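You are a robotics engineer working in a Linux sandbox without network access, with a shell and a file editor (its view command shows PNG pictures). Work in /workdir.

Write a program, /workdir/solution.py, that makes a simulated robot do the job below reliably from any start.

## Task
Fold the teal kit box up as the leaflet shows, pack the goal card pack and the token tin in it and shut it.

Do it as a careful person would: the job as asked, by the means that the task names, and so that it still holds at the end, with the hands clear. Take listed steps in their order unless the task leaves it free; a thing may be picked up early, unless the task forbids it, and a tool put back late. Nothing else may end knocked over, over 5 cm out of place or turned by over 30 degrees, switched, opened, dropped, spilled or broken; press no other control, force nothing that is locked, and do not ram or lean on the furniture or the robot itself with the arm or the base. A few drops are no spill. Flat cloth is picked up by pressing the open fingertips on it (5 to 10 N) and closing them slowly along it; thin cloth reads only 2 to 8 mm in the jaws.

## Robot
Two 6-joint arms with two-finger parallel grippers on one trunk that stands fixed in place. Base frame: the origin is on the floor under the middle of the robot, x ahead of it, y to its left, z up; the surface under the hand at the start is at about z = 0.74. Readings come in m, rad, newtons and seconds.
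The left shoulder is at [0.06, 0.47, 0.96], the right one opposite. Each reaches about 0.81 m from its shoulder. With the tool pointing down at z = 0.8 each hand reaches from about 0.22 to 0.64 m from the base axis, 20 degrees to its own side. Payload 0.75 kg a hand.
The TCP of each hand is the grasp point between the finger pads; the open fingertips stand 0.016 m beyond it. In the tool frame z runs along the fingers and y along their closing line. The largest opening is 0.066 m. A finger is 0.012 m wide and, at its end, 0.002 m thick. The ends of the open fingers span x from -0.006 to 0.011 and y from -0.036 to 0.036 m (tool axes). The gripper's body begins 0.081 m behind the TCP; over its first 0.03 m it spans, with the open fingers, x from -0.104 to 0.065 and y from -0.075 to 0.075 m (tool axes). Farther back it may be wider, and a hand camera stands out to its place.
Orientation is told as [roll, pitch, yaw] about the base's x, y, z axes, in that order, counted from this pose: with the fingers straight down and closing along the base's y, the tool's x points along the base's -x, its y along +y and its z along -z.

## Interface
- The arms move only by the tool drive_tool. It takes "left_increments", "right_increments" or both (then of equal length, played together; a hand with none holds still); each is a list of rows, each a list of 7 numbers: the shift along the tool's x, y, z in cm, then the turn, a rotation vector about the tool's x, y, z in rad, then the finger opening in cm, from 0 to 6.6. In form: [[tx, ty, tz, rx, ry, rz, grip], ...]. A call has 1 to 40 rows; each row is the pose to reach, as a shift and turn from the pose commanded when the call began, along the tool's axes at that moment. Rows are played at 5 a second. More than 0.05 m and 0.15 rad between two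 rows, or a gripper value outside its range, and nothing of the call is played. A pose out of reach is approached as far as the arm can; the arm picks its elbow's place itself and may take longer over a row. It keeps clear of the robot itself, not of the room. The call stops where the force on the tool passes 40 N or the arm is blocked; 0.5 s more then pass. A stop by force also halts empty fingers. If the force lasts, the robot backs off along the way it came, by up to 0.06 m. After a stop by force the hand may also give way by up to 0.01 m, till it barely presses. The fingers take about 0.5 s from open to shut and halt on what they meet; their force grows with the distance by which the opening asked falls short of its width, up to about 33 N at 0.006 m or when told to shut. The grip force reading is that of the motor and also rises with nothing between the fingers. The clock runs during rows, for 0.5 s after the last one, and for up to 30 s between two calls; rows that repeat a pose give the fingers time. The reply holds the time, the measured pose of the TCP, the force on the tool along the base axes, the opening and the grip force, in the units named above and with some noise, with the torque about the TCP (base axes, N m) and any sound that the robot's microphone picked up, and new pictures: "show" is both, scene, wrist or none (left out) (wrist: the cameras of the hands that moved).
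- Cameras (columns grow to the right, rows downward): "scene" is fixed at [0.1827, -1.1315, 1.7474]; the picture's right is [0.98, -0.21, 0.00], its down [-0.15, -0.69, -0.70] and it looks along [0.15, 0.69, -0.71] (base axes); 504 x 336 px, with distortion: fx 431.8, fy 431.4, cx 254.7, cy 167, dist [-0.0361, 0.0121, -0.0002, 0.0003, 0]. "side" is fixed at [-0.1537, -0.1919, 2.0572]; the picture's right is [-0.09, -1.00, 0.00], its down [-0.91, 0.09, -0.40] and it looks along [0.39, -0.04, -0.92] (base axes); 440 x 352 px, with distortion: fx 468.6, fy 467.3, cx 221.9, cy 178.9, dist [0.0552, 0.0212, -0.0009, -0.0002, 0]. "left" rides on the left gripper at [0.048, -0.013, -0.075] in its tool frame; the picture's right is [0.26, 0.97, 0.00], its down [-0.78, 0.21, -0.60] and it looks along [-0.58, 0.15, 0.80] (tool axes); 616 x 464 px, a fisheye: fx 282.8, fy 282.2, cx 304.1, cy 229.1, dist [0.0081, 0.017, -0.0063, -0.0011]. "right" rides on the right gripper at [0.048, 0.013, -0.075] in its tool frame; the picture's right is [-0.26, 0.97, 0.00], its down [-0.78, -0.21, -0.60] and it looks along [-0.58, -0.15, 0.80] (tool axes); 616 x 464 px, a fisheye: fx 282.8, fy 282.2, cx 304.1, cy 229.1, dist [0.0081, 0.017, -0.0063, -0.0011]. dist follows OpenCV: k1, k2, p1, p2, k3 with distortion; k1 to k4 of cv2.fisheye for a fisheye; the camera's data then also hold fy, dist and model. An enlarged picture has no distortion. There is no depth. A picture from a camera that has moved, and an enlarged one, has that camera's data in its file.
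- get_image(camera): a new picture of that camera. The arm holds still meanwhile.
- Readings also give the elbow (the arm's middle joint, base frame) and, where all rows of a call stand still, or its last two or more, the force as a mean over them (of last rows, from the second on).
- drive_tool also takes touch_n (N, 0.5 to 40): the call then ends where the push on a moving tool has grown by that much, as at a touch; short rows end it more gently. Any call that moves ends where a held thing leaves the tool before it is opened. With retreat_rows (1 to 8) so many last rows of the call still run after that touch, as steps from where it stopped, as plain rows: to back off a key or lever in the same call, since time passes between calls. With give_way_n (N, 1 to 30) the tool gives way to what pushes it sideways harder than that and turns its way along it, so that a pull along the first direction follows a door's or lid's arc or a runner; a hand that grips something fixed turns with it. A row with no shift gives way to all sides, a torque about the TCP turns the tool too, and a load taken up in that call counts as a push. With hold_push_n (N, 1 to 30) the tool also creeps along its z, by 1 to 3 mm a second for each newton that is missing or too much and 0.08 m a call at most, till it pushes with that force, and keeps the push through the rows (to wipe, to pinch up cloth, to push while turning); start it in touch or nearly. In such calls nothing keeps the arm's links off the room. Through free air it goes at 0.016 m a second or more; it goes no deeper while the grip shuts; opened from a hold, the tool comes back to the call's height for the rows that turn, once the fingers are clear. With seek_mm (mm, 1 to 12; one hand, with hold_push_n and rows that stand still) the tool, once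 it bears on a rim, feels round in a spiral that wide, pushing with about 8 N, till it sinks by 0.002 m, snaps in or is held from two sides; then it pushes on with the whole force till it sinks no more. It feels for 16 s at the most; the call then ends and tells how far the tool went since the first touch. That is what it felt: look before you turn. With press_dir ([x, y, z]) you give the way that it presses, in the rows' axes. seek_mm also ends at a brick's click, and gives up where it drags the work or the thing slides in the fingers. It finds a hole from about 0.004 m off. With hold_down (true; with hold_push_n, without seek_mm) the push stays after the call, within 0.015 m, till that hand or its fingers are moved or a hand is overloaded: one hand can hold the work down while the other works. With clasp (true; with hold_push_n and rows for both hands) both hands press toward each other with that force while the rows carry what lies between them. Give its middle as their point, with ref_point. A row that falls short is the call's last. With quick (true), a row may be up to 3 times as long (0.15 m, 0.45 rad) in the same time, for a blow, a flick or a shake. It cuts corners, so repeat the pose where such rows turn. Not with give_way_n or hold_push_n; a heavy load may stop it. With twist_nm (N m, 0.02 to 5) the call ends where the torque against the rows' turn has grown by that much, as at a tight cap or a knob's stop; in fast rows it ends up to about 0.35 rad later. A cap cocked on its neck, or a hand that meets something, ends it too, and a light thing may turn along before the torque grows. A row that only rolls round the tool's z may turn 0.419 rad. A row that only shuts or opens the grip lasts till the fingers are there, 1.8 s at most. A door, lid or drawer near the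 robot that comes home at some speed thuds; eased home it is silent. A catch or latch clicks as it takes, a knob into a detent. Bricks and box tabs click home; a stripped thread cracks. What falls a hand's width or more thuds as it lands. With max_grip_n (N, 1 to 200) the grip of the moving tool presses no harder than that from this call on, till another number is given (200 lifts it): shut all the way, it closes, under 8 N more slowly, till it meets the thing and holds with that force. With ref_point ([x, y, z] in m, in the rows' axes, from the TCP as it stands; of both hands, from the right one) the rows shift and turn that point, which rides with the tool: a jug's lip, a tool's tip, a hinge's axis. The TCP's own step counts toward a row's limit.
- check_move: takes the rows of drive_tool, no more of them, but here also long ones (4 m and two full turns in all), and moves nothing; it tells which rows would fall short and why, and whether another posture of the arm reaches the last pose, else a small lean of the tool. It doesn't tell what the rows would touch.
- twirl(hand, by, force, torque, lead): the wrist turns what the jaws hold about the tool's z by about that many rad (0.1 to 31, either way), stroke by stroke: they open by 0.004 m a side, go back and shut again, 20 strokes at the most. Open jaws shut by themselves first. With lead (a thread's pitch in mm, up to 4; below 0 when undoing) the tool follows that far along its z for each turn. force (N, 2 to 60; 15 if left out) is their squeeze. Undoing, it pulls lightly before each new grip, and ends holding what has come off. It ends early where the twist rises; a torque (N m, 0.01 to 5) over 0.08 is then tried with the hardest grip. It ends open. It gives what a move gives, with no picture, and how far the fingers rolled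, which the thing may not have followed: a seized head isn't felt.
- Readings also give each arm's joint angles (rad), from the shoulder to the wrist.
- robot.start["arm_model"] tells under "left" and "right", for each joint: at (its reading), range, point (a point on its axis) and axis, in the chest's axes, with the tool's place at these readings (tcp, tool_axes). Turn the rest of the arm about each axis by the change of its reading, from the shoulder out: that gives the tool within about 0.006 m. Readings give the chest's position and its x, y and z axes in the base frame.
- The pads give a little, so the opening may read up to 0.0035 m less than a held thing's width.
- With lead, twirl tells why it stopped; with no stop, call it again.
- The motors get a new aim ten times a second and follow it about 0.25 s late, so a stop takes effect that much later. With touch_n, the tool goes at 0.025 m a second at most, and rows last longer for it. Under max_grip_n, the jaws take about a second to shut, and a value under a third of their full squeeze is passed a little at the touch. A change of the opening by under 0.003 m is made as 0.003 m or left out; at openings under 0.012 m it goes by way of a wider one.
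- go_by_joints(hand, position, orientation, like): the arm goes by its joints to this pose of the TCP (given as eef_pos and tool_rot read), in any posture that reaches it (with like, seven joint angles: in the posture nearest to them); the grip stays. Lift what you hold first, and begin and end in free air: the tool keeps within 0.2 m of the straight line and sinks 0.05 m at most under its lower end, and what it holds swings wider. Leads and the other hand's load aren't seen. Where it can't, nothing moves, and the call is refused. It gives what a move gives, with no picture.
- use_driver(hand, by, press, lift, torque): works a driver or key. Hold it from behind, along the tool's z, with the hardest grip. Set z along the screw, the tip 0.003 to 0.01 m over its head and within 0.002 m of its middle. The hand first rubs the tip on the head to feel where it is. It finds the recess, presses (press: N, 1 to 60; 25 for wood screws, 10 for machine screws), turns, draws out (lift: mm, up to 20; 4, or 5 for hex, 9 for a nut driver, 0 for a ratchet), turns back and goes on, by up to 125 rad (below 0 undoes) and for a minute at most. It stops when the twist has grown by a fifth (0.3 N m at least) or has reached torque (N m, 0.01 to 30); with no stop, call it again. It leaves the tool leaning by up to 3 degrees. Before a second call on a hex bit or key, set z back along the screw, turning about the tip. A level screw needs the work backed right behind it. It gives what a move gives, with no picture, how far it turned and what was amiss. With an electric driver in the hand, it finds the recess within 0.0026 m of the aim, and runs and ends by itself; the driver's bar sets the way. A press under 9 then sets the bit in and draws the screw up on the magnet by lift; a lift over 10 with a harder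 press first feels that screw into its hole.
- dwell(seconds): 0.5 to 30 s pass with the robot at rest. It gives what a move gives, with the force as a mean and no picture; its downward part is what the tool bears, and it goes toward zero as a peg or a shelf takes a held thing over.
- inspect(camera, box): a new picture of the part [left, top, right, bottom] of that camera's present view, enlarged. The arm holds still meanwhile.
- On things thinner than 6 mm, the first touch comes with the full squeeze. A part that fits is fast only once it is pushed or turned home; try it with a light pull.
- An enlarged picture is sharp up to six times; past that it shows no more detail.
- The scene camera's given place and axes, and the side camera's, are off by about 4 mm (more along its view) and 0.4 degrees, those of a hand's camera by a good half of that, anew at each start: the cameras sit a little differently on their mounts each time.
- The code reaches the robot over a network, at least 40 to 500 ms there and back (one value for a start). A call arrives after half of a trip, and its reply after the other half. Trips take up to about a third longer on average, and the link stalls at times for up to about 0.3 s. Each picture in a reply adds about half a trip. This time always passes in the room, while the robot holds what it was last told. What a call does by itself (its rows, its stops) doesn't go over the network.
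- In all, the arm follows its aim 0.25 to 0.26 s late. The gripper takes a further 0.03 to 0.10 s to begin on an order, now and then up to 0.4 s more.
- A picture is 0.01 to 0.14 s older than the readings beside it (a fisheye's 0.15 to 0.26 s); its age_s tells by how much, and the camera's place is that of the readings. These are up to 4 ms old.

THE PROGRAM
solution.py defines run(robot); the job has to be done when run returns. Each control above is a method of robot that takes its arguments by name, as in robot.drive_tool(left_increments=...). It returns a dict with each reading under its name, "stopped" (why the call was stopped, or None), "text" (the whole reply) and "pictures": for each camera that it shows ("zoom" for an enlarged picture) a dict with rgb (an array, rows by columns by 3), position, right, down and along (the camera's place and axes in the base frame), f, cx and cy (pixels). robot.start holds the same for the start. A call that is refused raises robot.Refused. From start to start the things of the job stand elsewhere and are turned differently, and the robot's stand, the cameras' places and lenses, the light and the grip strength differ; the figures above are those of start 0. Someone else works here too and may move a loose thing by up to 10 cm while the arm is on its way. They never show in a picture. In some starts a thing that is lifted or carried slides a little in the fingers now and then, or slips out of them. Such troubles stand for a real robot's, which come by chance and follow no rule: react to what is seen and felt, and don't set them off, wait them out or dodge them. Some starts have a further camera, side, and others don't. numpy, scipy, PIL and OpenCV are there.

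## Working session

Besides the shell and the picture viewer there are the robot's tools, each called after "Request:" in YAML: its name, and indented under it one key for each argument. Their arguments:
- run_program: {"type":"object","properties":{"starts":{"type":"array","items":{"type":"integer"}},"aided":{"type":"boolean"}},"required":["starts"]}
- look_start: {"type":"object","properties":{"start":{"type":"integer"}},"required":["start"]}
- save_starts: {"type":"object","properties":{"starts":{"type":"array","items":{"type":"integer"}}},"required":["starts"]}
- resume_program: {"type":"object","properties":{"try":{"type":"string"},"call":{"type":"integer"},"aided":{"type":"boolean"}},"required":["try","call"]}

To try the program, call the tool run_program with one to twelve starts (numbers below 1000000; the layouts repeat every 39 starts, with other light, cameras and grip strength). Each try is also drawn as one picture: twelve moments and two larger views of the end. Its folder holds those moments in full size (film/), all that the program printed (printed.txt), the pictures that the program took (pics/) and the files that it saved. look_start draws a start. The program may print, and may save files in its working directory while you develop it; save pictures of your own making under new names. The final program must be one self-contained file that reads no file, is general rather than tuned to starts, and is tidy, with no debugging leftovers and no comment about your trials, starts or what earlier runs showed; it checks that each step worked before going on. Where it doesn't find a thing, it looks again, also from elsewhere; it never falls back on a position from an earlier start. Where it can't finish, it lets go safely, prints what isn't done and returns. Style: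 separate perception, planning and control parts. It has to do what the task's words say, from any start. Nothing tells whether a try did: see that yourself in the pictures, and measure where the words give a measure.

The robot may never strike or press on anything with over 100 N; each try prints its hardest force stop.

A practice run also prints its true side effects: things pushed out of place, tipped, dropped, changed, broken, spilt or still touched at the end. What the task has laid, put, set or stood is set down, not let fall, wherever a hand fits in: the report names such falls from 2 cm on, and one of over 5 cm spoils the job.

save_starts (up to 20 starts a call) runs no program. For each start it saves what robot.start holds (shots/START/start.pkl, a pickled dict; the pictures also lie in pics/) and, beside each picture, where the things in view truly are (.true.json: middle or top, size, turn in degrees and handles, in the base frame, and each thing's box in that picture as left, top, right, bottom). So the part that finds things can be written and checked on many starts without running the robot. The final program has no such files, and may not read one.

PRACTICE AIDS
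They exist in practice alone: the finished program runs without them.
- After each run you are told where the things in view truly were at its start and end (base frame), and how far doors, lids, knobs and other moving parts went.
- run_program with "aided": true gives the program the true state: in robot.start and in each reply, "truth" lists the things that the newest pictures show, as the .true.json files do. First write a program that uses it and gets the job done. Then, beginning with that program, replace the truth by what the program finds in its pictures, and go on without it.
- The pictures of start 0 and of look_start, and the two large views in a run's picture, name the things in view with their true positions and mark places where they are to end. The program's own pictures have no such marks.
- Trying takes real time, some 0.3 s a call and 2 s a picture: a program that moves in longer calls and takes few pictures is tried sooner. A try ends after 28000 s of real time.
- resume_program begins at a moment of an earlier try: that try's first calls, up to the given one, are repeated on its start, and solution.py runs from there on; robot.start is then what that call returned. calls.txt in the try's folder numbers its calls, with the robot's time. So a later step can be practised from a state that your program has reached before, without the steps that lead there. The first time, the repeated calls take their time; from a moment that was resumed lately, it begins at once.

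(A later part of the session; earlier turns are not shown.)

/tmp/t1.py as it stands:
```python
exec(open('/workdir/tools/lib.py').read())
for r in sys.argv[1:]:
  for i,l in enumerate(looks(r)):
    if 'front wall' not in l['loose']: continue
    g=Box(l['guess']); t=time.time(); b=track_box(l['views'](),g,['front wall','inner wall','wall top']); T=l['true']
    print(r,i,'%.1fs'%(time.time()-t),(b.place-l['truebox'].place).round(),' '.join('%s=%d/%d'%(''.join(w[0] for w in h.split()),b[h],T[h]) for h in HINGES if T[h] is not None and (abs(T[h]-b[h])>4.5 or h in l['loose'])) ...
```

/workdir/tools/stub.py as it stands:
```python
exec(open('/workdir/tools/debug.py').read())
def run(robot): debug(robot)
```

```bash
cd /workdir && python3 /tmp/t1.py 083_start9 083_start2 083_start14 083_start7 2>&1 | tail -12; cp tools/stub.py solution.py; cat src/32_steps.py
```

```text
083_start9 25 7.6s [4. 1. 2.] fw=24/50 wt=0/-4 iw=59/25 ffe=79/83 fbe=81/87 ns=76/62 nbe=91/86 nw=-4/0
083_start2 20 7.7s [ 1. -0. -0.] fw=89/89 wt=86/84 iw=93/94
083_start14 26 7.7s [ 2. -0. -0.] fw=89/89 wt=86/80 iw=94/98
083_start7 18 7.4s [ 3. -1.  0.] fw=88/89 wt=86/89 iw=94/89
# ======================================================================================
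# Planning: the hands' moves for each fold
# ======================================================================================

PRESS = 21.0
SHUT = 0.0
HEEL, TOE = (9, 0, 16), (-3, 0, 16)     # the fingertips' edges that touch first when the tool is pitched
ROLLED = 57                             # the most that a hand can roll with a fingertip on the table


def springy(angle):
    """The part of a first fold that springs back."""
    return min(angle, 22.5 + 0.325 * (angle - 22.5))


def direction(degrees, s=1):
    """A direction in the v-z plane, counted from the v axis (s = 1) or from its opposite (s = -1)."""
    return vec(0, s * cos(degrees), sin(degrees))


class Crease(namedtuple("Crease", "pivot flat raised radius offset stiffness rest lowest")):
    """A panel that a fingertip pushes round its crease, from the direction flat toward raised.

    The fingertip stays at a radius from the crease and an offset behind the panel.
    """

    def axes(self, angle):
        flat, raised = vec(*self.flat), vec(*self.raised)
        return np.array([cos(angle) * flat + sin(angle) * raised, cos(angle) * raised - sin(angle) * flat,
                         np.cross(flat, raised)])

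    def at(self, angle):
        point = self.pivot + vec(self.radius, -self.offset, 0) @ self.axes(angle)
        return np.maximum(point, (-np.inf, -np.inf, self.lowest))

    def angle_at(self, point):
        along, above, _ = self.axes(0) @ (point - self.pivot)
        return wrap((np.arctan2(above, along) + np.arctan2(self.offset, self.radius)) / DEG - 90) + 90

    def force(self, angle):
        return vec(0, self.stiffness * np.clip(angle - self.rest, 0, springy(angle)) / self.radius, 0)


def press_on(spot, force=PRESS):
    return [Way(spot + 28 * UP, step=14), Way(spot + 8 * UP, step=10), Way(spot, step=3), Way(force=-force * UP)]


def lift_off(spot, height=90):
    return [Way(force=FREE), Way(spot + 25 * UP, step=10), Way(spot + height * UP)]


def capped(vector, limit):
    return vector * min(1, limit / (length(vector) + 1e-9))


def swing(hands, hand, crease, angles, limit=6, posture=lambda angle: Way()):
    """Push a panel through the angles or till it jams, adding the force that turns out to be missing.

    Returns the last angle, and the last force in the crease's axes.
    """
    extra, patience = np.zeros(3), ATTEMPTS
    while len(angles):
        angle, axes = angles[0], crease.axes(angles[0])
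        own = np.clip(axes @ extra, (-limit, -limit, -2), (0, limit, 2))    # none of it goes toward the panel's edge
        force = (crease.force(angle) + own) @ axes
        hands.move(**{hand: [posture(angle)._replace(at=crease.at(angle), force=force, step=3.5)],
                      OTHER[hand]: [hands.bracing(OTHER[hand], force)]})
        if hands.tip(OTHER[hand])[2] > hands.aim(OTHER[hand])[2] + 8 or hands.load(OTHER[hand]) < 7:
            raise Trouble("the box isn't held down")
        if hands.load(hand) > 9 + 3 * limit:
            break
        extra, reached = own @ axes + 0.7 * hands.missing(hand), crease.angle_at(hands.tip(hand))
        if patience and reached + 12 < angle < 135:
            patience -= 1
        else:
            angles = [later for later in angles[1:] if later > reached + 3]
    return angle, axes @ force


def overfold(hands, hand, crease, first, peak, back, limit=6, posture=lambda angle: Way(), lift=0):
    """Bend a crease so far that it stays where it should, and let it spring back.

    The finger lifts on its way back, so that it can't unbend a panel whose edge it has passed.
    """
    first = min(max(first, crease.rest - 15), peak - 30)
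    angles = [*np.linspace(first, peak - 21, int((peak - 21 - first) / 17) + 2), peak - 14, peak - 7, peak, peak]
    peak, force = swing(hands, hand, crease, angles, limit, posture)
    ways = [posture(angle)._replace(at=crease.at(angle) + rise * UP, force=share * force @ crease.axes(angle), step=5)
            for angle, share, rise in zip(np.linspace(peak, back, 4)[1:], (0.5, 0.2, 0), (lift / 2, lift, lift))]
    hands.move(**{hand: ways, OTHER[hand]: [hands.bracing(OTHER[hand], way.force) for way in ways]})


def strain(hands, steps, limit, tries=1):
    """Take both hands through pairs of waypoints, adding the forces that turn out to be missing."""
    extra = {hand: np.zeros(3) for hand in HANDS}
    for ways in steps:
        guided = [hand for hand, way in ways.items() if way.at is not None]
        for _ in range(tries):
            hands.move(**{hand: [way._replace(force=way.force + extra[hand])] for hand, way in ways.items()})
            for hand in guided:
                extra[hand] = capped(extra[hand] + 0.65 * hands.missing(hand), limit)
            if all(length(hands.tip(hand) - hands.aim(hand)) < 5 for hand in guided):
                break


def on_lid(u, radius, angle):
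    return vec(u, LID_V, 2) + radius * direction(angle)


def crease_lid(hands, peak):
    """Lift the lid by its flap, beyond the table's end, while the back wall is held down."""
    u, spot = 30, vec(-55, 98, 2)

    def arc(first, last, count, step):
        return [Way(on_lid(u, 147, angle) - 5 * UP, step=step) for angle in np.linspace(first, last, count)]

    hands.approach(left=Way((u, 305, 110), attitude(0, 0, -55), (3, 33, 16), OPEN),
                   right=Way(spot + (0, -30, 80), attitude(90, 42), HEEL, SHUT))
    hands.move(left=[Way((u, 305, 40)), Way((u, 300, -14), step=8), Way((u, 262, -14), step=8)],
               right=press_on(spot, 14))
    hands.go(LEFT, *arc(0, peak, 13, 10), Way(), *arc(peak, 25, 7, 14), Way((u, 305, 70), step=12))
    hands.move(left=[Way((u, 305, 150))], right=lift_off(spot))


OVER_LID = Way((0, 140, 110), attitude(-90, 5), TIP, SHUT)
FRONT_RIDGE, RIDGE_PRESS = vec(0, -62, 45), 15.0
OVER_RIDGE = Way(FRONT_RIDGE + (0, -10, 70), attitude(-90, -40), TOE, OPEN)


def reach_under(hands, panel, ways):
    """Get the right hand's lower finger under a panel. Pressing the creased lid down tips the blank up for that."""
    if hands.work[panel] < 28:
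        hands.go(LEFT, Way(on_lid(0, 40, 50), step=15), *[Way(on_lid(0, 40, a), step=5) for a in (35, 20, 7)],
                 Way(force=-2 * UP))
    hands.go(RIGHT, *ways)
    if hands.work[panel] < 28:
        hands.go(LEFT, Way(force=FREE), *[Way(on_lid(0, 40, a), step=5) for a in (25, 45)], Way((0, 140, 75), step=15))


def fold_side(hands, s, peak):
    def posture(angle):
        """The upper finger comes down once the side has passed it, which leaves room for the other hand."""
        grip = np.interp(angle, (75, 110), (OPEN, 46))
        return Way(point=(3, -grip / 2 - 2, 4), grip=grip)

    name, v, spot = SIDE_NAME[s] + " side", -58, vec(-29 * s, 24, 2)
    hands.approach(left=OVER_LID, right=Way((143 * s, v - 36, 110), attitude(27 * s, 0, ROLLED), (3, -35, 4), OPEN))
    reach_under(hands, name, [Way((143 * s, v - 36, 30), step=15), Way((142 * s, v - 34, 11), step=8),
                              Way((122 * s, v, 8), step=8)])
    hands.go(LEFT, Way(spot + 65 * UP, attitude(-90, 20), HEEL, 52), *press_on(spot))
    crease = Crease((FLOOR_U * s, v, MID), (s, 0, 0), UP, 29, 9.35, 3.4, hands.work[name], 8)
    overfold(hands, RIGHT, crease, 30, peak, 80, 6, posture, 24)
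    hands.move(left=lift_off(spot), right=[Way((120 * s, v, 62), step=6), Way((125 * s, v, 110))])


def fold_ear(hands, s, f, peak):
    """Push the front (f = -1) or back (f = 1) ear of a side round, while the other hand holds the opposite wall."""
    hand, name = (LEFT if f > 0 else RIGHT), f"{SIDE_NAME[s]} {END_NAME[f]} ear"
    side, spot, press = min(hands.work[SIDE_NAME[s] + " side"], 88), vec(0, -92 * f, 2), PRESS
    holder = Way(spot + 90 * UP, attitude(90 * f, 20), HEEL, OPEN)
    rise = max(90 - side, 18)       # keeps the ear's tip out of the slots in the floor
    if hands.work.rolled():
        holder, spot, press, rise = OVER_RIDGE, FRONT_RIDGE, RIDGE_PRESS, 4
    inward = vec(-s * cos(rise), 0, sin(rise))
    pivot = vec(FLOOR_U * s, EAR_V * f, MID) + 17 * vec(s * cos(side), 0, sin(side))
    crease = Crease(pivot, (0, f, 0), inward, 35, 8, 1.1, hands.work[name], 10)

    def posture(angle):
        lean = vec(s * np.interp(angle, (25, 90, 150), (23, 0, -20)), f * np.interp(angle, (0, 70), (10, 20)))
        return Way(axes=leaning(-55 * f * (s > 0), length(lean), np.arctan2(lean[1], lean[0]) / DEG))

    first = max(crease.rest - 25, 0)
    entry = crease._replace(offset=22).at(first)
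    hands.approach(**{hand: Way(entry + 90 * UP, posture(first).axes, (3, 0, 14), SHUT), OTHER[hand]: holder})
    hands.move(**{hand: [Way(entry + 40 * UP), Way(entry, step=10)], OTHER[hand]: press_on(spot, press)})
    overfold(hands, hand, crease, first + 20, peak, 70, 3, posture)
    clear = crease._replace(offset=16).at(65)
    hands.move(**{hand: [Way(clear, step=6), Way(clear + 90 * UP, step=15)], OTHER[hand]: lift_off(spot)})


def on_inner_wall(wall, top, inner, radius):
    """A point in the inner wall at given hinge angles, and the direction in which folding moves it."""
    point = vec(0, -FLOOR_V, MID) + WALL * direction(wall, -1) + WALL_TOP * direction(wall + top, -1)
    return point + radius * direction(wall + top + inner, -1), direction(wall + top + inner + 90, -1)


def crease_inner_wall(hands):
    """Pinch the inner wall and turn it up, so that it will lean inward once the front wall stands."""
    pinch = vec(0, -141, 28)

    def turned(wall, top, inner, share=1.0):
        return Way(on_inner_wall(wall, top, inner, 19.6)[0], attitude(0, 0, 90 - wall - top - inner), TIP,
                   force=-2.8 * share * UP, step=4, turn=0.1)

    hands.approach(left=OVER_LID, right=Way((0, -205, 80), attitude(0, 0, ROLLED), (3, -33, 16), OPEN))
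    reach_under(hands, "front wall", [Way((0, -200, 38), step=12), Way(pinch, step=10)])
    hands.move(left=[Way((0, 170, 130))],
               right=[*[Way(pinch, point=(3, -w / 2, 16), grip=w) for w in (55, 44, 33, 22, 12)],
                      Way(pinch, point=(3, -1, 16), grip=SHUT, rows=4)])
    hands.go(RIGHT, turned(8, 16, 28), turned(3, 20, 50), turned(2, 22, 75), turned(2, 22, 95), Way(rows=2),
             turned(2, 12, 75, 0.5), turned(2, 4, 52, 0), Way(grip=30, rows=3))
    hands.go(RIGHT, Way(hands.aim(RIGHT) + (0, -25, 40), step=10), Way(hands.aim(RIGHT) + (0, -40, 80)))


def rolled(u, top, inner):
    """The right hand with one fingertip on the inner wall and the other behind the upright front wall."""
    height, radius = 27, 30
    point, push = on_inner_wall(90, top, inner, radius)
    force = 3.6 * max(inner - 54, 0) / radius * push
    raising = point[2] * force[1] - (point[1] + FLOOR_V) * force[2]
    force += (0, max(140 - raising, 0) / height, 0)
    upper, lower = point - MID * push + (u, 0, 0), vec(u, -FLOOR_V - MID, height)
    span = upper - lower
    return Way((upper + lower) / 2, attitude(0, 0, min(np.arctan2(span[2], span[1]) / DEG, ROLLED)), TIP,
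               length(span), force, 4, 0.1)


ROLL_DOWN = (-58, 39, 32, 36, 5), (-58, 35, 22, 31, 8), (-59, 31, 14, 28, 10), (-60, 27, 8, 24, 11)


def roll_front(hands, u):
    """Raise the front wall and roll the inner wall down over the ears; the right hand ends up pinching both."""
    spot = vec(-6, 34, 2)
    hands.approach(left=OVER_LID, right=Way((u, -175, 90), attitude(0, 0, ROLLED), (3, -33, 16), OPEN))
    reach_under(hands, "front wall", [Way((u, -175, 60)), Way((u, -98, 18), step=10)])
    hands.go(LEFT, Way(spot + 80 * UP, attitude(-90, 31), HEEL, SHUT), *press_on(spot))
    crease = Crease((u, -FLOOR_V, MID), (0, -1, 0), UP, 28, 2, 3.4, hands.work["front wall"], 5)
    swing(hands, RIGHT, crease, (45, 60, 73, 82), 4)
    push = vec(0, 4.5, 0)
    hands.move(left=[hands.bracing(LEFT, push)], right=[Way((u, -69, 35), force=push, step=3), Way(rows=2)])
    hands.work = hands.work.shifted((0, np.clip(hands.tip(RIGHT)[1] + FLOOR_V, -4, 8), 0))
    hands.go(RIGHT, *[Way((u, -FLOOR_V, 36), point=(3, -grip / 2, 16), grip=grip) for grip in (59, 52, 46)])
    ways = [rolled(u, 0, 60), rolled(u, 3, 75)]
    strain(hands, ({RIGHT: way, LEFT: hands.bracing(LEFT, way.force)} for way in ways), 2)
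    for v, z, roll, grip, weight in ROLL_DOWN:
        if hands.width(RIGHT) > hands.pose[RIGHT].grip + 4:
            raise Trouble("the inner wall is wedged between the fingers")
        force = vec(0, 2.5 - 0.4 * weight, -weight)
        hands.move(left=[hands.bracing(LEFT, force)],
                   right=[Way((u, v, z), attitude(0, 0, roll), TIP, grip, force, 2, 0.05)])
    for _ in range(ATTEMPTS):
        hands.go(RIGHT, Way(grip=SHUT, rows=6))
        if hands.width(RIGHT) < 11:
            break
        width = hands.width(RIGHT)
        hands.go(RIGHT, Way((u, width / 2 - FLOOR_V, 20), force=(0, -1, -10), grip=width + 6, rows=4))
    pinch = vec(u, -68.5, np.clip(hands.tip(RIGHT)[2], 5, 25))
    hands.move(left=[Way(force=FREE), Way(spot + (0, 8, 20), step=10), Way(spot + (-20, 30, 65))],
               right=[Way(pinch + (0, 2, 0), force=FREE), Way(pinch, attitude(0, 0, 3)), Way(pinch, attitude())])
    if hands.width(RIGHT) > 14:
        raise Trouble("the inner wall doesn't go down")


def lock_front(hands):
    """Roll the front wall over and press on its ridge till the tabs click home."""
    def press(hand, spot, force):
        hands.go(hand, Way(spot + 30 * UP), Way(spot + 8 * UP, step=8), Way(spot, step=2), Way(force=-force * UP))

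    u, posture, clicks = 50, leaning(-90, 18, 170), hands.clicks
    pinched = not hands.work.rolled()
    if pinched:
        roll_front(hands, u)
        hands.go(LEFT, Way((-62, 55, 80), posture, TIP))
    else:
        hands.approach(left=Way((-62, -50, 110), posture, TIP, SHUT), right=Way((u, -68, 110), attitude(), TIP, SHUT))
    v = hands.tip(RIGHT)[1] + 0.5
    press(LEFT, vec(-62, v, 47), 18)
    for force in (18, 25, 28) * pinched:
        hands.go(LEFT, Way(force=-force * UP))
        hands.go(RIGHT, Way(grip=12, rows=5))
        if hands.clicks > clicks:
            break
        hands.go(RIGHT, Way(grip=SHUT, rows=4))
    if pinched:
        hands.go(RIGHT, Way(grip=30, rows=3), Way((u, v, 85), step=12))
    if hands.clicks < clicks + 2:
        hands.go(RIGHT, Way(grip=SHUT, rows=2))
        press(RIGHT, vec(u, v, 46), 18)
        hands.move(**{hand: [Way(force=-27 * UP), Way(rows=3)] for hand in HANDS})
        hands.go(RIGHT, *lift_off(vec(u, v, 46), 40))
    hands.move(left=[Way(force=FREE)], right=[Way((u + 15, v - 45, 115))])
    hands.go(LEFT, Way((-64, v, 72), step=10), Way((-70, 70, 130)))


ABOVE_LID = Way((0, 155, 105), attitude(0, 0, 32), TIP, SHUT)


def hold_lid(hands, u=0):
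    """Press the lid flat; the box tips up, and the hand passes between its back ears."""
    hands.go(RIGHT, Way(on_lid(u, 61, 40), step=12), *[Way(on_lid(u, 61, a), step=6) for a in (28, 14, 0)],
             Way(force=-PRESS * UP))


def free_lid(hands):
    hands.go(RIGHT, Way(force=FREE), *[Way(on_lid(0, 61, a), step=7) for a in (14, 28, 45)], ABOVE_LID._replace(step=12))


def fold_wing(hands, s, peak):
    def posture(angle):
        """The upper finger comes down once the wing has passed it, which leaves room for the other hand."""
        grip = np.interp(angle, (60, 100), (56, 40))
        return Way(point=(3, grip / 2 + 2, 4), grip=grip)

    name, v = SIDE_NAME[s] + " wing", 220
    hands.approach(left=Way((126 * s, v + 50, 140), attitude(-22 * s, 0, -ROLLED), (3, 30, 4), 56), right=ABOVE_LID)
    hands.go(LEFT, Way((128 * s, v + 50, 55), step=15), Way((124 * s, v + 30, 35), step=10), Way((110 * s, v, 11), step=8))
    hold_lid(hands, 9 * (s < 0))
    crease = Crease((WING_U * s, v, MID), (s, 0, 0), UP, 26, 9.35, 3.2, hands.work[name], 11)
    overfold(hands, LEFT, crease, 35, peak, 95, 6, posture, 18)
    hands.move(left=[Way((100 * s, v, 60), step=6), Way((100 * s, v + 30, 130))], right=[hands.bracing(RIGHT)])
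    free_lid(hands)


def fold_flap(hands, peak):
    u = 46
    hands.approach(left=Way((u, 320, 130), attitude(0, 0, -ROLLED), (3, 34, 15), OPEN), right=ABOVE_LID)
    hands.go(LEFT, Way((u, 330, 45), step=15), Way((u, 274, 10), step=8))
    hold_lid(hands)
    overfold(hands, LEFT, Crease((u, FLAP_V, MID), (0, 1, 0), UP, 26, 2.35, 3.2, hands.work["flap"], 2), 35, peak, 60)
    hands.move(left=[Way((u, 285, 45), step=6), Way((u, 300, 130))], right=[hands.bracing(RIGHT)])
    free_lid(hands)


def behind_lid(wall, lid, radius, offset=2.5):
    """A point behind the lid at given hinge angles, and the direction in which shutting moves it."""
    push = direction(wall + lid + 90)
    return vec(0, FLOOR_V, MID) + WALL * direction(wall) + radius * direction(wall + lid) - offset * push, push


def raise_back_wall(hands):
    """Slide the fingertips down behind the lid and push the back wall upright."""
    spot = vec(0, -18, 2)
    hands.approach(left=Way((0, 310, 130), attitude(-90, 49), TOE, SHUT),
                   right=Way(spot + 110 * UP, attitude(-90, -24), TOE, OPEN))
    hands.move(left=[Way((0, 290, 35), step=15), Way((0, 215, 20), step=8)], right=press_on(spot))
    hands.go(LEFT, *[Way(behind_lid(wall, lid, 100)[0], step=8) for wall, lid in ((0, 24), (3, 37), (5, 50), (7, 58))],
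             Way(behind_lid(7, 58, 60)[0], step=8), Way(behind_lid(7, 58, 30)[0], force=(0, -2, 0), step=6),
             Way((0, 116, 10), force=(0, -3, 0), step=4))

    def pushed(angle, radius=33, share=1.0):
        push = direction(angle + 90)
        force = share * (3.4 * springy(angle) / radius * push - (0, 1.5 * (angle < 40), 0))
        return Way(vec(0, FLOOR_V, MID) + radius * direction(angle) - (6 - angle / 18) * push, force=force, step=4)

    ways = [pushed(22, 38), pushed(34, 35), pushed(50), pushed(70), pushed(90), pushed(93)]
    strain(hands, ({LEFT: way, RIGHT: hands.bracing(RIGHT, way.force)} for way in ways), 5)
    hands.move(left=[pushed(80, share=0.6), pushed(60, share=0.2), pushed(40, share=0), Way((0, 150, 35))],
               right=[hands.bracing(RIGHT)])
    hands.move(left=[Way((0, 230, 90)), Way((0, 250, 200))], right=lift_off(spot, 110))


def spanning(lid, force):
    """The left hand with its lower finger behind the upright back wall and its upper one on the lid."""
    points = np.array([behind_lid(90, lid, radius, 2.35)[0] for radius in np.linspace(40, 66, 261)])
    back = FLOOR_V + MID - points[:, 1]
    down = np.sqrt(np.maximum((OPEN + 1) ** 2 - back ** 2, 0))
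    i = np.abs(points[:, 2] - down - (24 + 0.4 * (90 - lid))).argmin()
    return Way(points[i], attitude(0, 0, -np.arctan2(down[i], back[i]) / DEG), force=vec(*force), step=3, turn=0.06)


def shut_lid(hands):
    """Bring the lid over, bend the flap in behind the front wall and press the lid home."""
    def pushed(wall, lid, roll):
        point, push = behind_lid(wall, lid, 58, 2.35)
        return Way(point, attitude(0, 0, -roll), force=3.4 * max(lid - 33, 0) / 58 * push, step=5)

    edge = vec(0, -45, 46)
    if hands.work.shut():
        hands.approach(right=OVER_RIDGE._replace(at=edge + 80 * UP, axes=attitude(-90, -25)))
        hands.go(RIGHT, Way(edge + 45 * UP), Way(edge, step=4), Way(force=-16 * UP), Way(rows=3), *lift_off(edge))
        return
    hands.approach(left=Way((0, 240, 200), attitude(0, 0, -48), (3, -34, 16), OPEN), right=OVER_RIDGE)
    hands.move(left=[Way((0, 200, 120)), Way((0, 160, 100))], right=press_on(FRONT_RIDGE, RIDGE_PRESS))
    hands.go(LEFT, pushed(35, 28, 48), pushed(48, 33, 48), pushed(60, 38, 46), pushed(75, 44, 42), pushed(85, 50, 38),
             pushed(90, 56, 35), spanning(62, (0, -1.5, -1.6)))
    hands.move(left=[Way(force=-1.6 * UP)], right=[Way(force=FREE)])
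    hands.go(RIGHT, Way((0, -68, 54), step=5), Way((0, -84, 57), step=6), Way((0, -95, 70), attitude(-90, -25), step=8))
    tucks = [(62, -76, 68, 0, 1.6), (62, -69, 63, 1.5, 1.6), (62, -62, 59, 2.8, 1.6), (62, -57, 56, 3.2, 1.6),
             (62, -57, 56, 3.2, 1.6), (67, -56, 51, 3.5, 3), (72, -56, 50, 3.5, 7), (77, -57, 50, 4, 9), (81, -61, 50, 3, 10)]
    strain(hands, [{LEFT: spanning(lid, (0, -push, -weight)),
                    RIGHT: Way((0, v, z), force=vec(0, push, 0.2 * weight * (lid > 62)), step=3)}
                   for lid, v, z, push, weight in tucks], 4)
    hands.move(left=[spanning(86, (0, 0, -10))], right=[Way((0, -75, 53), force=FREE, step=4)])
    hands.go(RIGHT, Way((0, -75, 85), step=8), Way(edge + 39 * UP, step=8), Way(edge, step=4), Way(force=-6 * UP))
    start = hands.aim(LEFT)
    hands.go(LEFT, Way(force=FREE), Way(start + (0, 10, 25), step=4), Way(start + (0, 90, 120)))
    hands.go(RIGHT, Way(force=FREE), Way(edge + 14 * UP, step=2), Way(edge + 54 * UP, step=8), Way((0, -120, 130)))
```

Request:
run_program:
  starts: [4,5,7,8,9,11,14,16,18,19]
  aided: true

```text
start 4: the program ran to its end; ended at 1456 s after 484 calls; force stops 0; side effects: none; picture: runs/091_start4/film.png
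truly, at the start (base frame, m): teal kit box middle [0.291, 0.011, 0.741], turned 30.0 degrees; goal card pack middle [0.482, -0.078, 0.749], turned 2.0 degrees; teal kit box inside top [0.29, 0.012, 0.743], turned 30.0 degrees; token tin middle [0.456, 0.125, 0.749], turned -113.0 degrees; teal kit box right back ear middle [0.337, 0.144, 0.741], turned to 0.0 degrees (shut 90.0, open 0.0); teal kit box right side middle [0.383, 0.063, 0.741], turned to 0.0 degrees (shut 90.0, open 0.0); teal kit box back wall middle [0.245, 0.092, 0.741], turned to -0.0 degrees (shut 90.0, open 0.0); teal kit box right lid wing middle [0.283, 0.218, 0.741], turned to 0.0 degrees (shut 90.0, open 0.0); teal kit box lid middle [0.202, 0.169, 0.741], turned to 0.0 degrees (shut 90.0, open 0.0); teal kit box wall top middle [0.35, -0.092, 0.741], turned to 0.0 degrees (shut 90.0, open 0.0); teal kit box inner wall middle [0.362, -0.113, 0.741], turned to 0.0 degrees (shut 90.0, open 0.0); teal kit box front wall middle [0.337, -0.07, 0.741], turned to -0.0 degrees (shut 90.0, open 0.0); teal kit box left front ear middle [0.247, -0.124, 0.741], turned to -0.0 degrees (shut 90.0, open 0.0); teal kit box right front ear middle [0.43, -0.02, 0.741], turned to -0.0 degrees (shut 90.0, open 0.0); teal kit box left back ear middle [0.154, 0.039, 0.741], turned to 0.0 degrees (shut 90.0, open 0.0); teal kit box left side middle [0.199, -0.041, 0.741], turned to 0.0 degrees (shut 90.0, open 0.0)
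truly, at the end (base frame, m): teal kit box middle [0.299, 0.021, 0.741], turned 5.0 degrees; goal card pack middle [0.327, 0.023, 0.752], turned 8.0 degrees; teal kit box inside top [0.299, 0.022, 0.743], turned 5.0 degrees; token tin middle [0.259, 0.014, 0.752], turned 162.0 degrees; teal kit box wall top middle [0.304, -0.048, 0.785], turned to 79.5 degrees (shut 90.0, open 0.0); teal kit box front wall middle [0.305, -0.051, 0.763], turned to 89.4 degrees (shut 90.0, open 0.0); teal kit box inner wall middle [0.304, -0.044, 0.765], turned to 99.4 degrees (shut 90.0, open 0.0); teal kit box right front ear middle [0.361, -0.043, 0.762], turned to 89.6 degrees (shut 90.0, open 0.0); teal kit box lid flap middle [0.304, -0.039, 0.761], turned to 84.0 degrees (shut 90.0, open 0.0); teal kit box right back ear middle [0.352, 0.094, 0.762], turned to 89.4 degrees (shut 90.0, open 0.0); teal kit box back wall middle [0.293, 0.093, 0.763], turned to 87.3 degrees (shut 90.0, open 0.0); teal kit box lid middle [0.298, 0.028, 0.781], turned to 95.6 degrees (shut 90.0, open 0.0); teal kit box left front ear middle [0.248, -0.052, 0.763], turned to 89.5 degrees (shut 90.0, open 0.0); teal kit box right side middle [0.382, 0.028, 0.763], turned to 91.3 degrees (shut 90.0, open 0.0); teal kit box right lid wing middle [0.378, 0.032, 0.765], turned to 88.9 degrees (shut 90.0, open 0.0); teal kit box left back ear middle [0.233, 0.084, 0.763], turned to 89.4 degrees (shut 90.0, open 0.0)
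truly, parts that move: teal kit box right back ear turns from 90 (shut) to 0 (open) degrees: 0 at the start, -27.1 to 155.7 on the way, 89.4 at the end; teal kit box right side turns from 90 (shut) to 0 (open) degrees: 0 at the start, 0 to 145.9 on the way, 91.3 at the end; teal kit box back wall turns from 90 (shut) to 0 (open) degrees: -0 at the start, -2.5 to 90.6 on the way, 87.3 at the end; teal kit box right lid wing turns from 90 (shut) to 0 (open) degrees: 0 at the start, 0 to 170.3 on the way, 88.9 at the end; teal kit box lid turns from 90 (shut) to 0 (open) degrees: 0 at the start, 0 to 95.6 on the way, 95.6 at the end; teal kit box wall top turns from 90 (shut) to 0 (open) degrees: 0 at the start, -0.2 to 79.6 on the way, 79.5 at the end; teal kit box inner wall turns from 90 (shut) to 0 (open) degrees: 0 at the start, 0 to 124.6 on the way, 99.4 at the end; teal kit box front wall turns from 90 (shut) to 0 (open) degrees: -0 at the start, -3 to 93.3 on the way, 89.4 at the end

start 5: the program ran to its end; ended at 1596 s after 495 calls; force stops 0; side effects: none; picture: runs/091_start5/film.png
truly, at the start (base frame, m): teal kit box middle [0.251, 0.018, 0.741], turned -11.0 degrees; goal card pack middle [0.485, -0.062, 0.749], turned -56.0 degrees; teal kit box inside top [0.251, 0.02, 0.743], turned -11.0 degrees; token tin middle [0.443, 0.092, 0.749], turned -137.0 degrees; teal kit box right lid wing middle [0.38, 0.18, 0.741], turned to 0.0 degrees (shut 90.0, open 0.0); teal kit box lid middle [0.285, 0.196, 0.741], turned to -0.0 degrees (shut 90.0, open 0.0); teal kit box lid flap middle [0.301, 0.278, 0.741], turned to 0.0 degrees (shut 90.0, open 0.0); teal kit box right back ear middle [0.372, 0.089, 0.741], turned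 to 0.0 degrees (shut 90.0, open 0.0); teal kit box back wall middle [0.268, 0.109, 0.741], turned to -0.0 degrees (shut 90.0, open 0.0); teal kit box left lid wing middle [0.192, 0.217, 0.741], turned to 0.0 degrees (shut 90.0, open 0.0); teal kit box front wall middle [0.233, -0.074, 0.741], turned to -0.0 degrees (shut 90.0, open 0.0); teal kit box wall top middle [0.228, -0.098, 0.741], turned to -0.0 degrees (shut 90.0, open 0.0); teal kit box inner wall middle [0.223, -0.122, 0.741], turned to 0.0 degrees (shut 90.0, open 0.0); teal kit box right front ear middle [0.336, -0.096, 0.741], turned to -0.0 degrees (shut 90.0, open 0.0); teal kit box left back ear middle [0.165, 0.129, 0.741], turned to 0.0 degrees (shut 90.0, open 0.0); teal kit box right side middle [0.354, -0.002, 0.741], turned to 0.0 degrees (shut 90.0, open 0.0)
truly, at the end (base frame, m): teal kit box middle [0.302, 0.017, 0.741], turned 5.0 degrees; goal card pack middle [0.33, 0.019, 0.752], turned 5.0 degrees; teal kit box inside top [0.302, 0.019, 0.743], turned 5.0 degrees; token tin middle [0.265, 0.012, 0.752], turned -73.0 degrees; teal kit box wall top middle [0.308, -0.051, 0.785], turned to 81.5 degrees (shut 90.0, open 0.0); teal kit box front wall middle [0.308, -0.055, 0.763], turned to 89.4 degrees (shut 90.0, open 0.0); teal kit box inner wall middle [0.308, -0.048, 0.764], turned to 97.5 degrees (shut 90.0, open 0.0); teal kit box right front ear middle [0.365, -0.047, 0.763], turned to 89.5 degrees (shut 90.0, open 0.0); teal kit box lid flap middle [0.307, -0.043, 0.761], turned to 84.2 degrees (shut 90.0, open 0.0); teal kit box right back ear middle [0.356, 0.09, 0.763], turned to 89.3 degrees (shut 90.0, open 0.0); teal kit box lid middle [0.302, 0.024, 0.781], turned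 to 95.4 degrees (shut 90.0, open 0.0); teal kit box back wall middle [0.297, 0.089, 0.763], turned to 87.4 degrees (shut 90.0, open 0.0); teal kit box right lid wing middle [0.38, 0.028, 0.765], turned to 93.9 degrees (shut 90.0, open 0.0); teal kit box right side middle [0.386, 0.024, 0.763], turned to 89.7 degrees (shut 90.0, open 0.0); teal kit box left back ear middle [0.237, 0.081, 0.763], turned to 89.3 degrees (shut 90.0, open 0.0); teal kit box left lid wing middle [0.224, 0.016, 0.765], turned to 94.4 degrees (shut 90.0, open 0.0)
truly, parts that move: teal kit box right lid wing turns from 90 (shut) to 0 (open) degrees: 0 at the start, 0 to 172 on the way, 93.9 at the end; teal kit box lid turns from 90 (shut) to 0 (open) degrees: -0 at the start, -0 to 95.4 on the way, 95.4 at the end; teal kit box lid flap turns from 90 (shut) to 0 (open) degrees: 0 at the start, 0 to 129.8 on the way, 84.2 at the end; teal kit box right back ear turns from 90 (shut) to 0 (open) degrees: 0 at the start, -25.6 to 158.6 on the way, 89.3 at the end; teal kit box back wall turns from 90 (shut) to 0 (open) degrees: -0 at the start, -2.5 to 90.6 on the way, 87.4 at the end; teal kit box left lid wing turns from 90 (shut) to 0 (open) degrees: 0 at the start, 0 to 171.3 on the way, 94.4 at the end; teal kit box front wall turns from 90 (shut) to 0 (open) degrees: -0 at the start, -2.3 to 91.2 on the way, 89.4 at the end; teal kit box wall top turns from 90 (shut) to 0 (open) degrees: -0 at the start, -0.2 to 81.6 on the way, 81.5 at the end

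start 7: the program ran to its end; ended at 1238 s after 443 calls; force stops 4, the hardest at 40 N; side effects: none; picture: runs/091_start7/film.png
truly, at the start (base frame, m): teal kit box middle [0.387, -0.099, 0.741], turned 33.0 degrees; goal card pack middle [0.629, -0.067, 0.749], turned -169.0 degrees; teal kit box inside top [0.387, -0.098, 0.743], turned 33.0 degrees; token tin middle [0.546, 0.045, 0.749], turned 108.0 degrees; teal kit box left front ear middle [0.352, -0.237, 0.741], turned to -0.0 degrees (shut 90.0, open 0.0); teal kit box inner wall middle [0.466, -0.219, 0.741], turned to 0.0 degrees (shut 90.0, open 0.0); teal kit box wall top middle [0.452, -0.198, 0.741], turned to -0.0 degrees (shut 90.0, open 0.0); teal kit box front wall middle [0.439, -0.177, 0.741], turned to -0.0 degrees (shut 90.0, open 0.0); teal kit box left side middle [0.299, -0.157, 0.741], turned to 0.0 degrees (shut 90.0, open 0.0); teal kit box right front ear middle [0.528, -0.121, 0.741], turned to -0.0 degrees (shut 90.0, open 0.0); box leaflet middle [0.582, -0.512, 0.873], turned -89.0 degrees; teal kit box right side middle [0.476, -0.041, 0.741], turned to 0.0 degrees (shut 90.0, open 0.0); teal kit box left back ear middle [0.249, -0.08, 0.741], turned to 0.0 degrees (shut 90.0, open 0.0); teal kit box back wall middle [0.336, -0.021, 0.741], turned to -0.0 degrees (shut 90.0, open 0.0); teal kit box right back ear middle [0.425, 0.036, 0.741], turned to 0.0 degrees (shut 90.0, open 0.0)
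truly, at the end (base frame, m): teal kit box middle [0.343, -0.019, 0.741], turned 0.0 degrees; goal card pack middle [0.367, -0.019, 0.752], turned -178.0 degrees; teal kit box inside top [0.343, -0.018, 0.743], turned 0.0 degrees; token tin middle [0.306, -0.02, 0.752], turned 9.0 degrees; teal kit box wall top middle [0.343, -0.088, 0.785], turned to 80.7 degrees (shut 90.0, open 0.0); teal kit box right front ear middle [0.4, -0.088, 0.763], turned to 89.5 degrees (shut 90.0, open 0.0); teal kit box front wall middle [0.343, -0.091, 0.763], turned to 89.4 degrees (shut 90.0, open 0.0); teal kit box inner wall middle [0.343, -0.084, 0.764], turned to 98.2 degrees (shut 90.0, open 0.0); teal kit box lid flap middle [0.343, -0.079, 0.761], turned to 84.0 degrees (shut 90.0, open 0.0); teal kit box right back ear middle [0.403, 0.049, 0.763], turned to 89.3 degrees (shut 90.0, open 0.0); teal kit box back wall middle [0.343, 0.053, 0.763], turned to 87.3 degrees (shut 90.0, open 0.0); teal kit box lid middle [0.343, -0.012, 0.781], turned to 95.6 degrees (shut 90.0, open 0.0); teal kit box left front ear middle [0.286, -0.088, 0.763], turned to 89.5 degrees (shut 90.0, open 0.0); teal kit box right side middle [0.427, -0.019, 0.763], turned to 89.7 degrees (shut 90.0, open 0.0); teal kit box right lid wing middle [0.423, -0.014, 0.765], turned to 87.5 degrees (shut 90.0, open 0.0); teal kit box left back ear middle [0.284, 0.049, 0.763], turned to 89.3 degrees (shut 90.0, open 0.0)
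truly, parts that move: teal kit box left front ear turns from 90 (shut) to 0 (open) degrees: -0 at the start, -15.5 to 147.6 on the way, 89.5 at the end; teal kit box inner wall turns from 90 (shut) to 0 (open) degrees: 0 at the start, 0 to 123.6 on the way, 98.2 at the end; teal kit box wall top turns from 90 (shut) to 0 (open) degrees: -0 at the start, -0.2 to 81 on the way, 80.7 at the end; teal kit box front wall turns from 90 (shut) to 0 (open) degrees: -0 at the start, -1.8 to 93.5 on the way, 89.4 at the end; teal kit box left side turns from 90 (shut) to 0 (open) degrees: 0 at the start, 0 to 143.8 on the way, 89.9 at the end; teal kit box right front ear turns from 90 (shut) to 0 (open) degrees: -0 at the start, -22 to 153.8 on the way, 89.5 at the end; teal kit box right side turns from 90 (shut) to 0 (open) degrees: 0 at the start, 0 to 144.2 on the way, 89.7 at the end; teal kit box left back ear turns from 90 (shut) to 0 (open) degrees: 0 at the start, -20.7 to 159.4 on the way, 89.3 at the end

start 8: the program ran to its end; ended at 1344 s after 450 calls; force stops 0; side effects: none; picture: runs/091_start8/film.png
truly, at the start (base frame, m): teal kit box middle [0.263, -0.008, 0.741], turned 6.0 degrees; goal card pack middle [0.476, -0.055, 0.749], turned 15.0 degrees; teal kit box inside top [0.263, -0.007, 0.743], turned 6.0 degrees; token tin middle [0.463, 0.113, 0.749], turned 23.0 degrees; teal kit box wall top middle [0.275, -0.126, 0.741], turned to -0.0 degrees (shut 90.0, open 0.0); teal kit box inner wall middle [0.278, -0.15, 0.741], turned to 0.0 degrees (shut 90.0, open 0.0); teal kit box right front ear middle [0.378, -0.093, 0.741], turned to -0.0 degrees (shut 90.0, open 0.0); teal kit box front wall middle [0.273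, -0.101, 0.741], turned to -0.0 degrees (shut 90.0, open 0.0); teal kit box right side middle [0.368, 0.002, 0.741], turned to 0.0 degrees (shut 90.0, open 0.0); teal kit box left front ear middle [0.168, -0.114, 0.741], turned to -0.0 degrees (shut 90.0, open 0.0); teal kit box left side middle [0.158, -0.019, 0.741], turned to 0.0 degrees (shut 90.0, open 0.0); teal kit box right lid wing middle [0.34, 0.184, 0.741], turned to 0.0 degrees (shut 90.0, open 0.0); teal kit box lid middle [0.245, 0.172, 0.741], turned to 0.0 degrees (shut 90.0, open 0.0); teal kit box right back ear middle [0.359, 0.094, 0.741], turned to 0.0 degrees (shut 90.0, open 0.0); teal kit box back wall middle [0.254, 0.084, 0.741], turned to -0.0 degrees (shut 90.0, open 0.0); teal kit box lid flap middle [0.236, 0.255, 0.741], turned to 0.0 degrees (shut 90.0, open 0.0)
truly, at the end (base frame, m): teal kit box middle [0.307, 0.01, 0.741], turned 9.0 degrees; goal card pack middle [0.333, 0.009, 0.752], turned 9.0 degrees; teal kit box inside top [0.307, 0.012, 0.743], turned 9.0 degrees; token tin middle [0.271, 0.004, 0.752], turned -62.0 degrees; teal kit box wall top middle [0.318, -0.058, 0.785], turned to 81.5 degrees (shut 90.0, open 0.0); teal kit box front wall middle [0.318, -0.061, 0.763], turned to 89.4 degrees (shut 90.0, open 0.0); teal kit box inner wall middle [0.317, -0.054, 0.764], turned to 97.4 degrees (shut 90.0, open 0.0); teal kit box right front ear middle [0.374, -0.049, 0.763], turned to 89.5 degrees (shut 90.0, open 0.0); teal kit box lid flap middle [0.316, -0.05, 0.761], turned to 84.1 degrees (shut 90.0, open 0.0); teal kit box right back ear middle [0.356, 0.087, 0.763], turned to 89.3 degrees (shut 90.0, open 0.0); teal kit box left front ear middle [0.261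, -0.066, 0.763], turned to 89.5 degrees (shut 90.0, open 0.0); teal kit box lid middle [0.306, 0.017, 0.781], turned to 95.5 degrees (shut 90.0, open 0.0); teal kit box back wall middle [0.296, 0.082, 0.763], turned to 87.3 degrees (shut 90.0, open 0.0); teal kit box right lid wing middle [0.384, 0.027, 0.765], turned to 92.6 degrees (shut 90.0, open 0.0); teal kit box right side middle [0.39, 0.023, 0.763], turned to 89.7 degrees (shut 90.0, open 0.0); teal kit box left back ear middle [0.238, 0.068, 0.763], turned to 89.5 degrees (shut 90.0, open 0.0)
truly, parts that move: teal kit box wall top turns from 90 (shut) to 0 (open) degrees: -0 at the start, -0.1 to 82.8 on the way, 81.5 at the end; teal kit box inner wall turns from 90 (shut) to 0 (open) degrees: 0 at the start, 0 to 124 on the way, 97.4 at the end; teal kit box right front ear turns from 90 (shut) to 0 (open) degrees: -0 at the start, -20.9 to 150.9 on the way, 89.5 at the end; teal kit box front wall turns from 90 (shut) to 0 (open) degrees: -0 at the start, -2.2 to 93.5 on the way, 89.4 at the end; teal kit box right side turns from 90 (shut) to 0 (open) degrees: 0 at the start, 0 to 145 on the way, 89.7 at the end; teal kit box left front ear turns from 90 (shut) to 0 (open) degrees: -0 at the start, -14.7 to 146.2 on the way, 89.5 at the end; teal kit box left side turns from 90 (shut) to 0 (open) degrees: 0 at the start, 0 to 143.7 on the way, 89.7 at the end; teal kit box right lid wing turns from 90 (shut) to 0 (open) degrees: 0 at the start, 0 to 171.2 on the way, 92.6 at the end

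start 9: the program ran to its end; ended at 1478 s after 523 calls; force stops 1, the hardest at 41 N; side effects: none; picture: runs/091_start9/film.png
truly, at the start (base frame, m): teal kit box middle [0.279, 0.116, 0.741], turned 17.0 degrees; goal card pack middle [0.518, 0.02, 0.749], turned -123.0 degrees; teal kit box inside top [0.278, 0.118, 0.743], turned 17.0 degrees; token tin middle [0.437, 0.2, 0.749], turned -169.0 degrees; teal kit box inner wall middle [0.319, -0.02, 0.741], turned to -0.0 degrees (shut 90.0, open 0.0); teal kit box wall top middle [0.312, 0.003, 0.741], turned to -0.0 degrees (shut 90.0, open 0.0); teal kit box front wall middle [0.305, 0.027, 0.741], turned to -0.0 degrees (shut 90.0, open 0.0); teal kit box right front ear middle [0.407, 0.055, 0.741], turned to -0.0 degrees (shut 90.0, open 0.0); teal kit box left front ear middle [0.205, -0.005, 0.741], turned to -0.0 degrees (shut 90.0, open 0.0); teal kit box right side middle [0.38, 0.146, 0.741], turned to 0.0 degrees (shut 90.0, open 0.0); teal kit box left side middle [0.177, 0.086, 0.741], turned to 0.0 degrees (shut 90.0, open 0.0); teal kit box back wall middle [0.252, 0.206, 0.741], turned to -0.0 degrees (shut 90.0, open 0.0); teal kit box right back ear middle [0.353, 0.235, 0.741], turned to 0.0 degrees (shut 90.0, open 0.0); teal kit box right lid wing middle [0.318, 0.32, 0.741], turned to 0.0 degrees (shut 90.0, open 0.0); teal kit box left back ear middle [0.151, 0.175, 0.741], turned to 0.0 degrees (shut 90.0, open 0.0); teal kit box lid middle [0.227, 0.29, 0.741], turned to -0.0 degrees (shut 90.0, open 0.0)
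truly, at the end (base frame, m): teal kit box middle [0.307, 0.012, 0.741], turned 9.0 degrees; goal card pack middle [0.333, 0.013, 0.752], turned -170.0 degrees; teal kit box inside top [0.307, 0.014, 0.743], turned 9.0 degrees; token tin middle [0.269, 0.01, 0.752], turned 96.0 degrees; teal kit box wall top middle [0.318, -0.055, 0.785], turned to 79.7 degrees (shut 90.0, open 0.0); teal kit box front wall middle [0.318, -0.058, 0.763], turned to 89.4 degrees (shut 90.0, open 0.0); teal kit box inner wall middle [0.317, -0.051, 0.765], turned to 99.2 degrees (shut 90.0, open 0.0); teal kit box lid flap middle [0.317, -0.047, 0.762], turned to 84.5 degrees (shut 90.0, open 0.0); teal kit box right back ear middle [0.355, 0.09, 0.763], turned to 89.3 degrees (shut 90.0, open 0.0); teal kit box lid middle [0.306, 0.019, 0.782], turned to 95.1 degrees (shut 90.0, open 0.0); teal kit box back wall middle [0.295, 0.084, 0.763], turned to 87.2 degrees (shut 90.0, open 0.0); teal kit box right lid wing middle [0.384, 0.03, 0.765], turned to 91.3 degrees (shut 90.0, open 0.0); teal kit box right side middle [0.39, 0.026, 0.763], turned to 89.6 degrees (shut 90.0, open 0.0); teal kit box left back ear middle [0.237, 0.07, 0.763], turned to 89.3 degrees (shut 90.0, open 0.0); teal kit box left lid wing middle [0.228, 0.005, 0.765], turned to 92.5 degrees (shut 90.0, open 0.0); teal kit box left side middle [0.224, -0.001, 0.763], turned to 89.6 degrees (shut 90.0, open 0.0)
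truly, parts that move: teal kit box inner wall turns from 90 (shut) to 0 (open) degrees: -0 at the start, -0 to 123.7 on the way, 99.2 at the end; teal kit box wall top turns from 90 (shut) to 0 (open) degrees: -0 at the start, -0.2 to 79.8 on the way, 79.7 at the end; teal kit box front wall turns from 90 (shut) to 0 (open) degrees: -0 at the start, -1.1 to 95 on the way, 89.4 at the end; teal kit box right front ear turns from 90 (shut) to 0 (open) degrees: -0 at the start, -20.8 to 152.1 on the way, 89.5 at the end; teal kit box left front ear turns from 90 (shut) to 0 (open) degrees: -0 at the start, -15.1 to 151 on the way, 89.5 at the end; teal kit box right side turns from 90 (shut) to 0 (open) degrees: 0 at the start, 0 to 144.6 on the way, 89.6 at the end; teal kit box left side turns from 90 (shut) to 0 (open) degrees: 0 at the start, 0 to 144.4 on the way, 89.6 at the end; teal kit box back wall turns from 90 (shut) to 0 (open) degrees: -0 at the start, -2.5 to 91.6 on the way, 87.2 at the end

start 11: the program ran to its end; ended at 1031 s after 396 calls; force stops 4, the hardest at 46 N; side effects: none; picture: runs/091_start11/film.png
truly, at the start (base frame, m): teal kit box middle [0.345, -0.057, 0.741], turned 25.0 degrees; goal card pack middle [0.598, -0.099, 0.749], turned -1.0 degrees; teal kit box inside top [0.345, -0.055, 0.743], turned 25.0 degrees; token tin middle [0.567, 0.051, 0.749], turned -147.0 degrees; teal kit box right lid wing middle [0.354, 0.15, 0.741], turned to 0.0 degrees (shut 90.0, open 0.0); teal kit box lid middle [0.269, 0.108, 0.741], turned to -0.0 degrees (shut 90.0, open 0.0); teal kit box right back ear middle [0.402, 0.072, 0.741], turned to 0.0 degrees (shut 90.0, open 0.0); teal kit box lid flap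 middle [0.233, 0.183, 0.741], turned to 0.0 degrees (shut 90.0, open 0.0); teal kit box back wall middle [0.306, 0.028, 0.741], turned to -0.0 degrees (shut 90.0, open 0.0); teal kit box front wall middle [0.385, -0.141, 0.741], turned to -0.0 degrees (shut 90.0, open 0.0); teal kit box left front ear middle [0.29, -0.188, 0.741], turned to -0.0 degrees (shut 90.0, open 0.0); teal kit box wall top middle [0.395, -0.164, 0.741], turned to -0.0 degrees (shut 90.0, open 0.0); teal kit box left side middle [0.249, -0.101, 0.741], turned to 0.0 degrees (shut 90.0, open 0.0); teal kit box inner wall middle [0.406, -0.186, 0.741], turned to 0.0 degrees (shut 90.0, open 0.0); teal kit box left lid wing middle [0.181, 0.07, 0.741], turned to 0.0 degrees (shut 90.0, open 0.0); teal kit box right side middle [0.441, -0.012, 0.741], turned to 0.0 degrees (shut 90.0, open 0.0)
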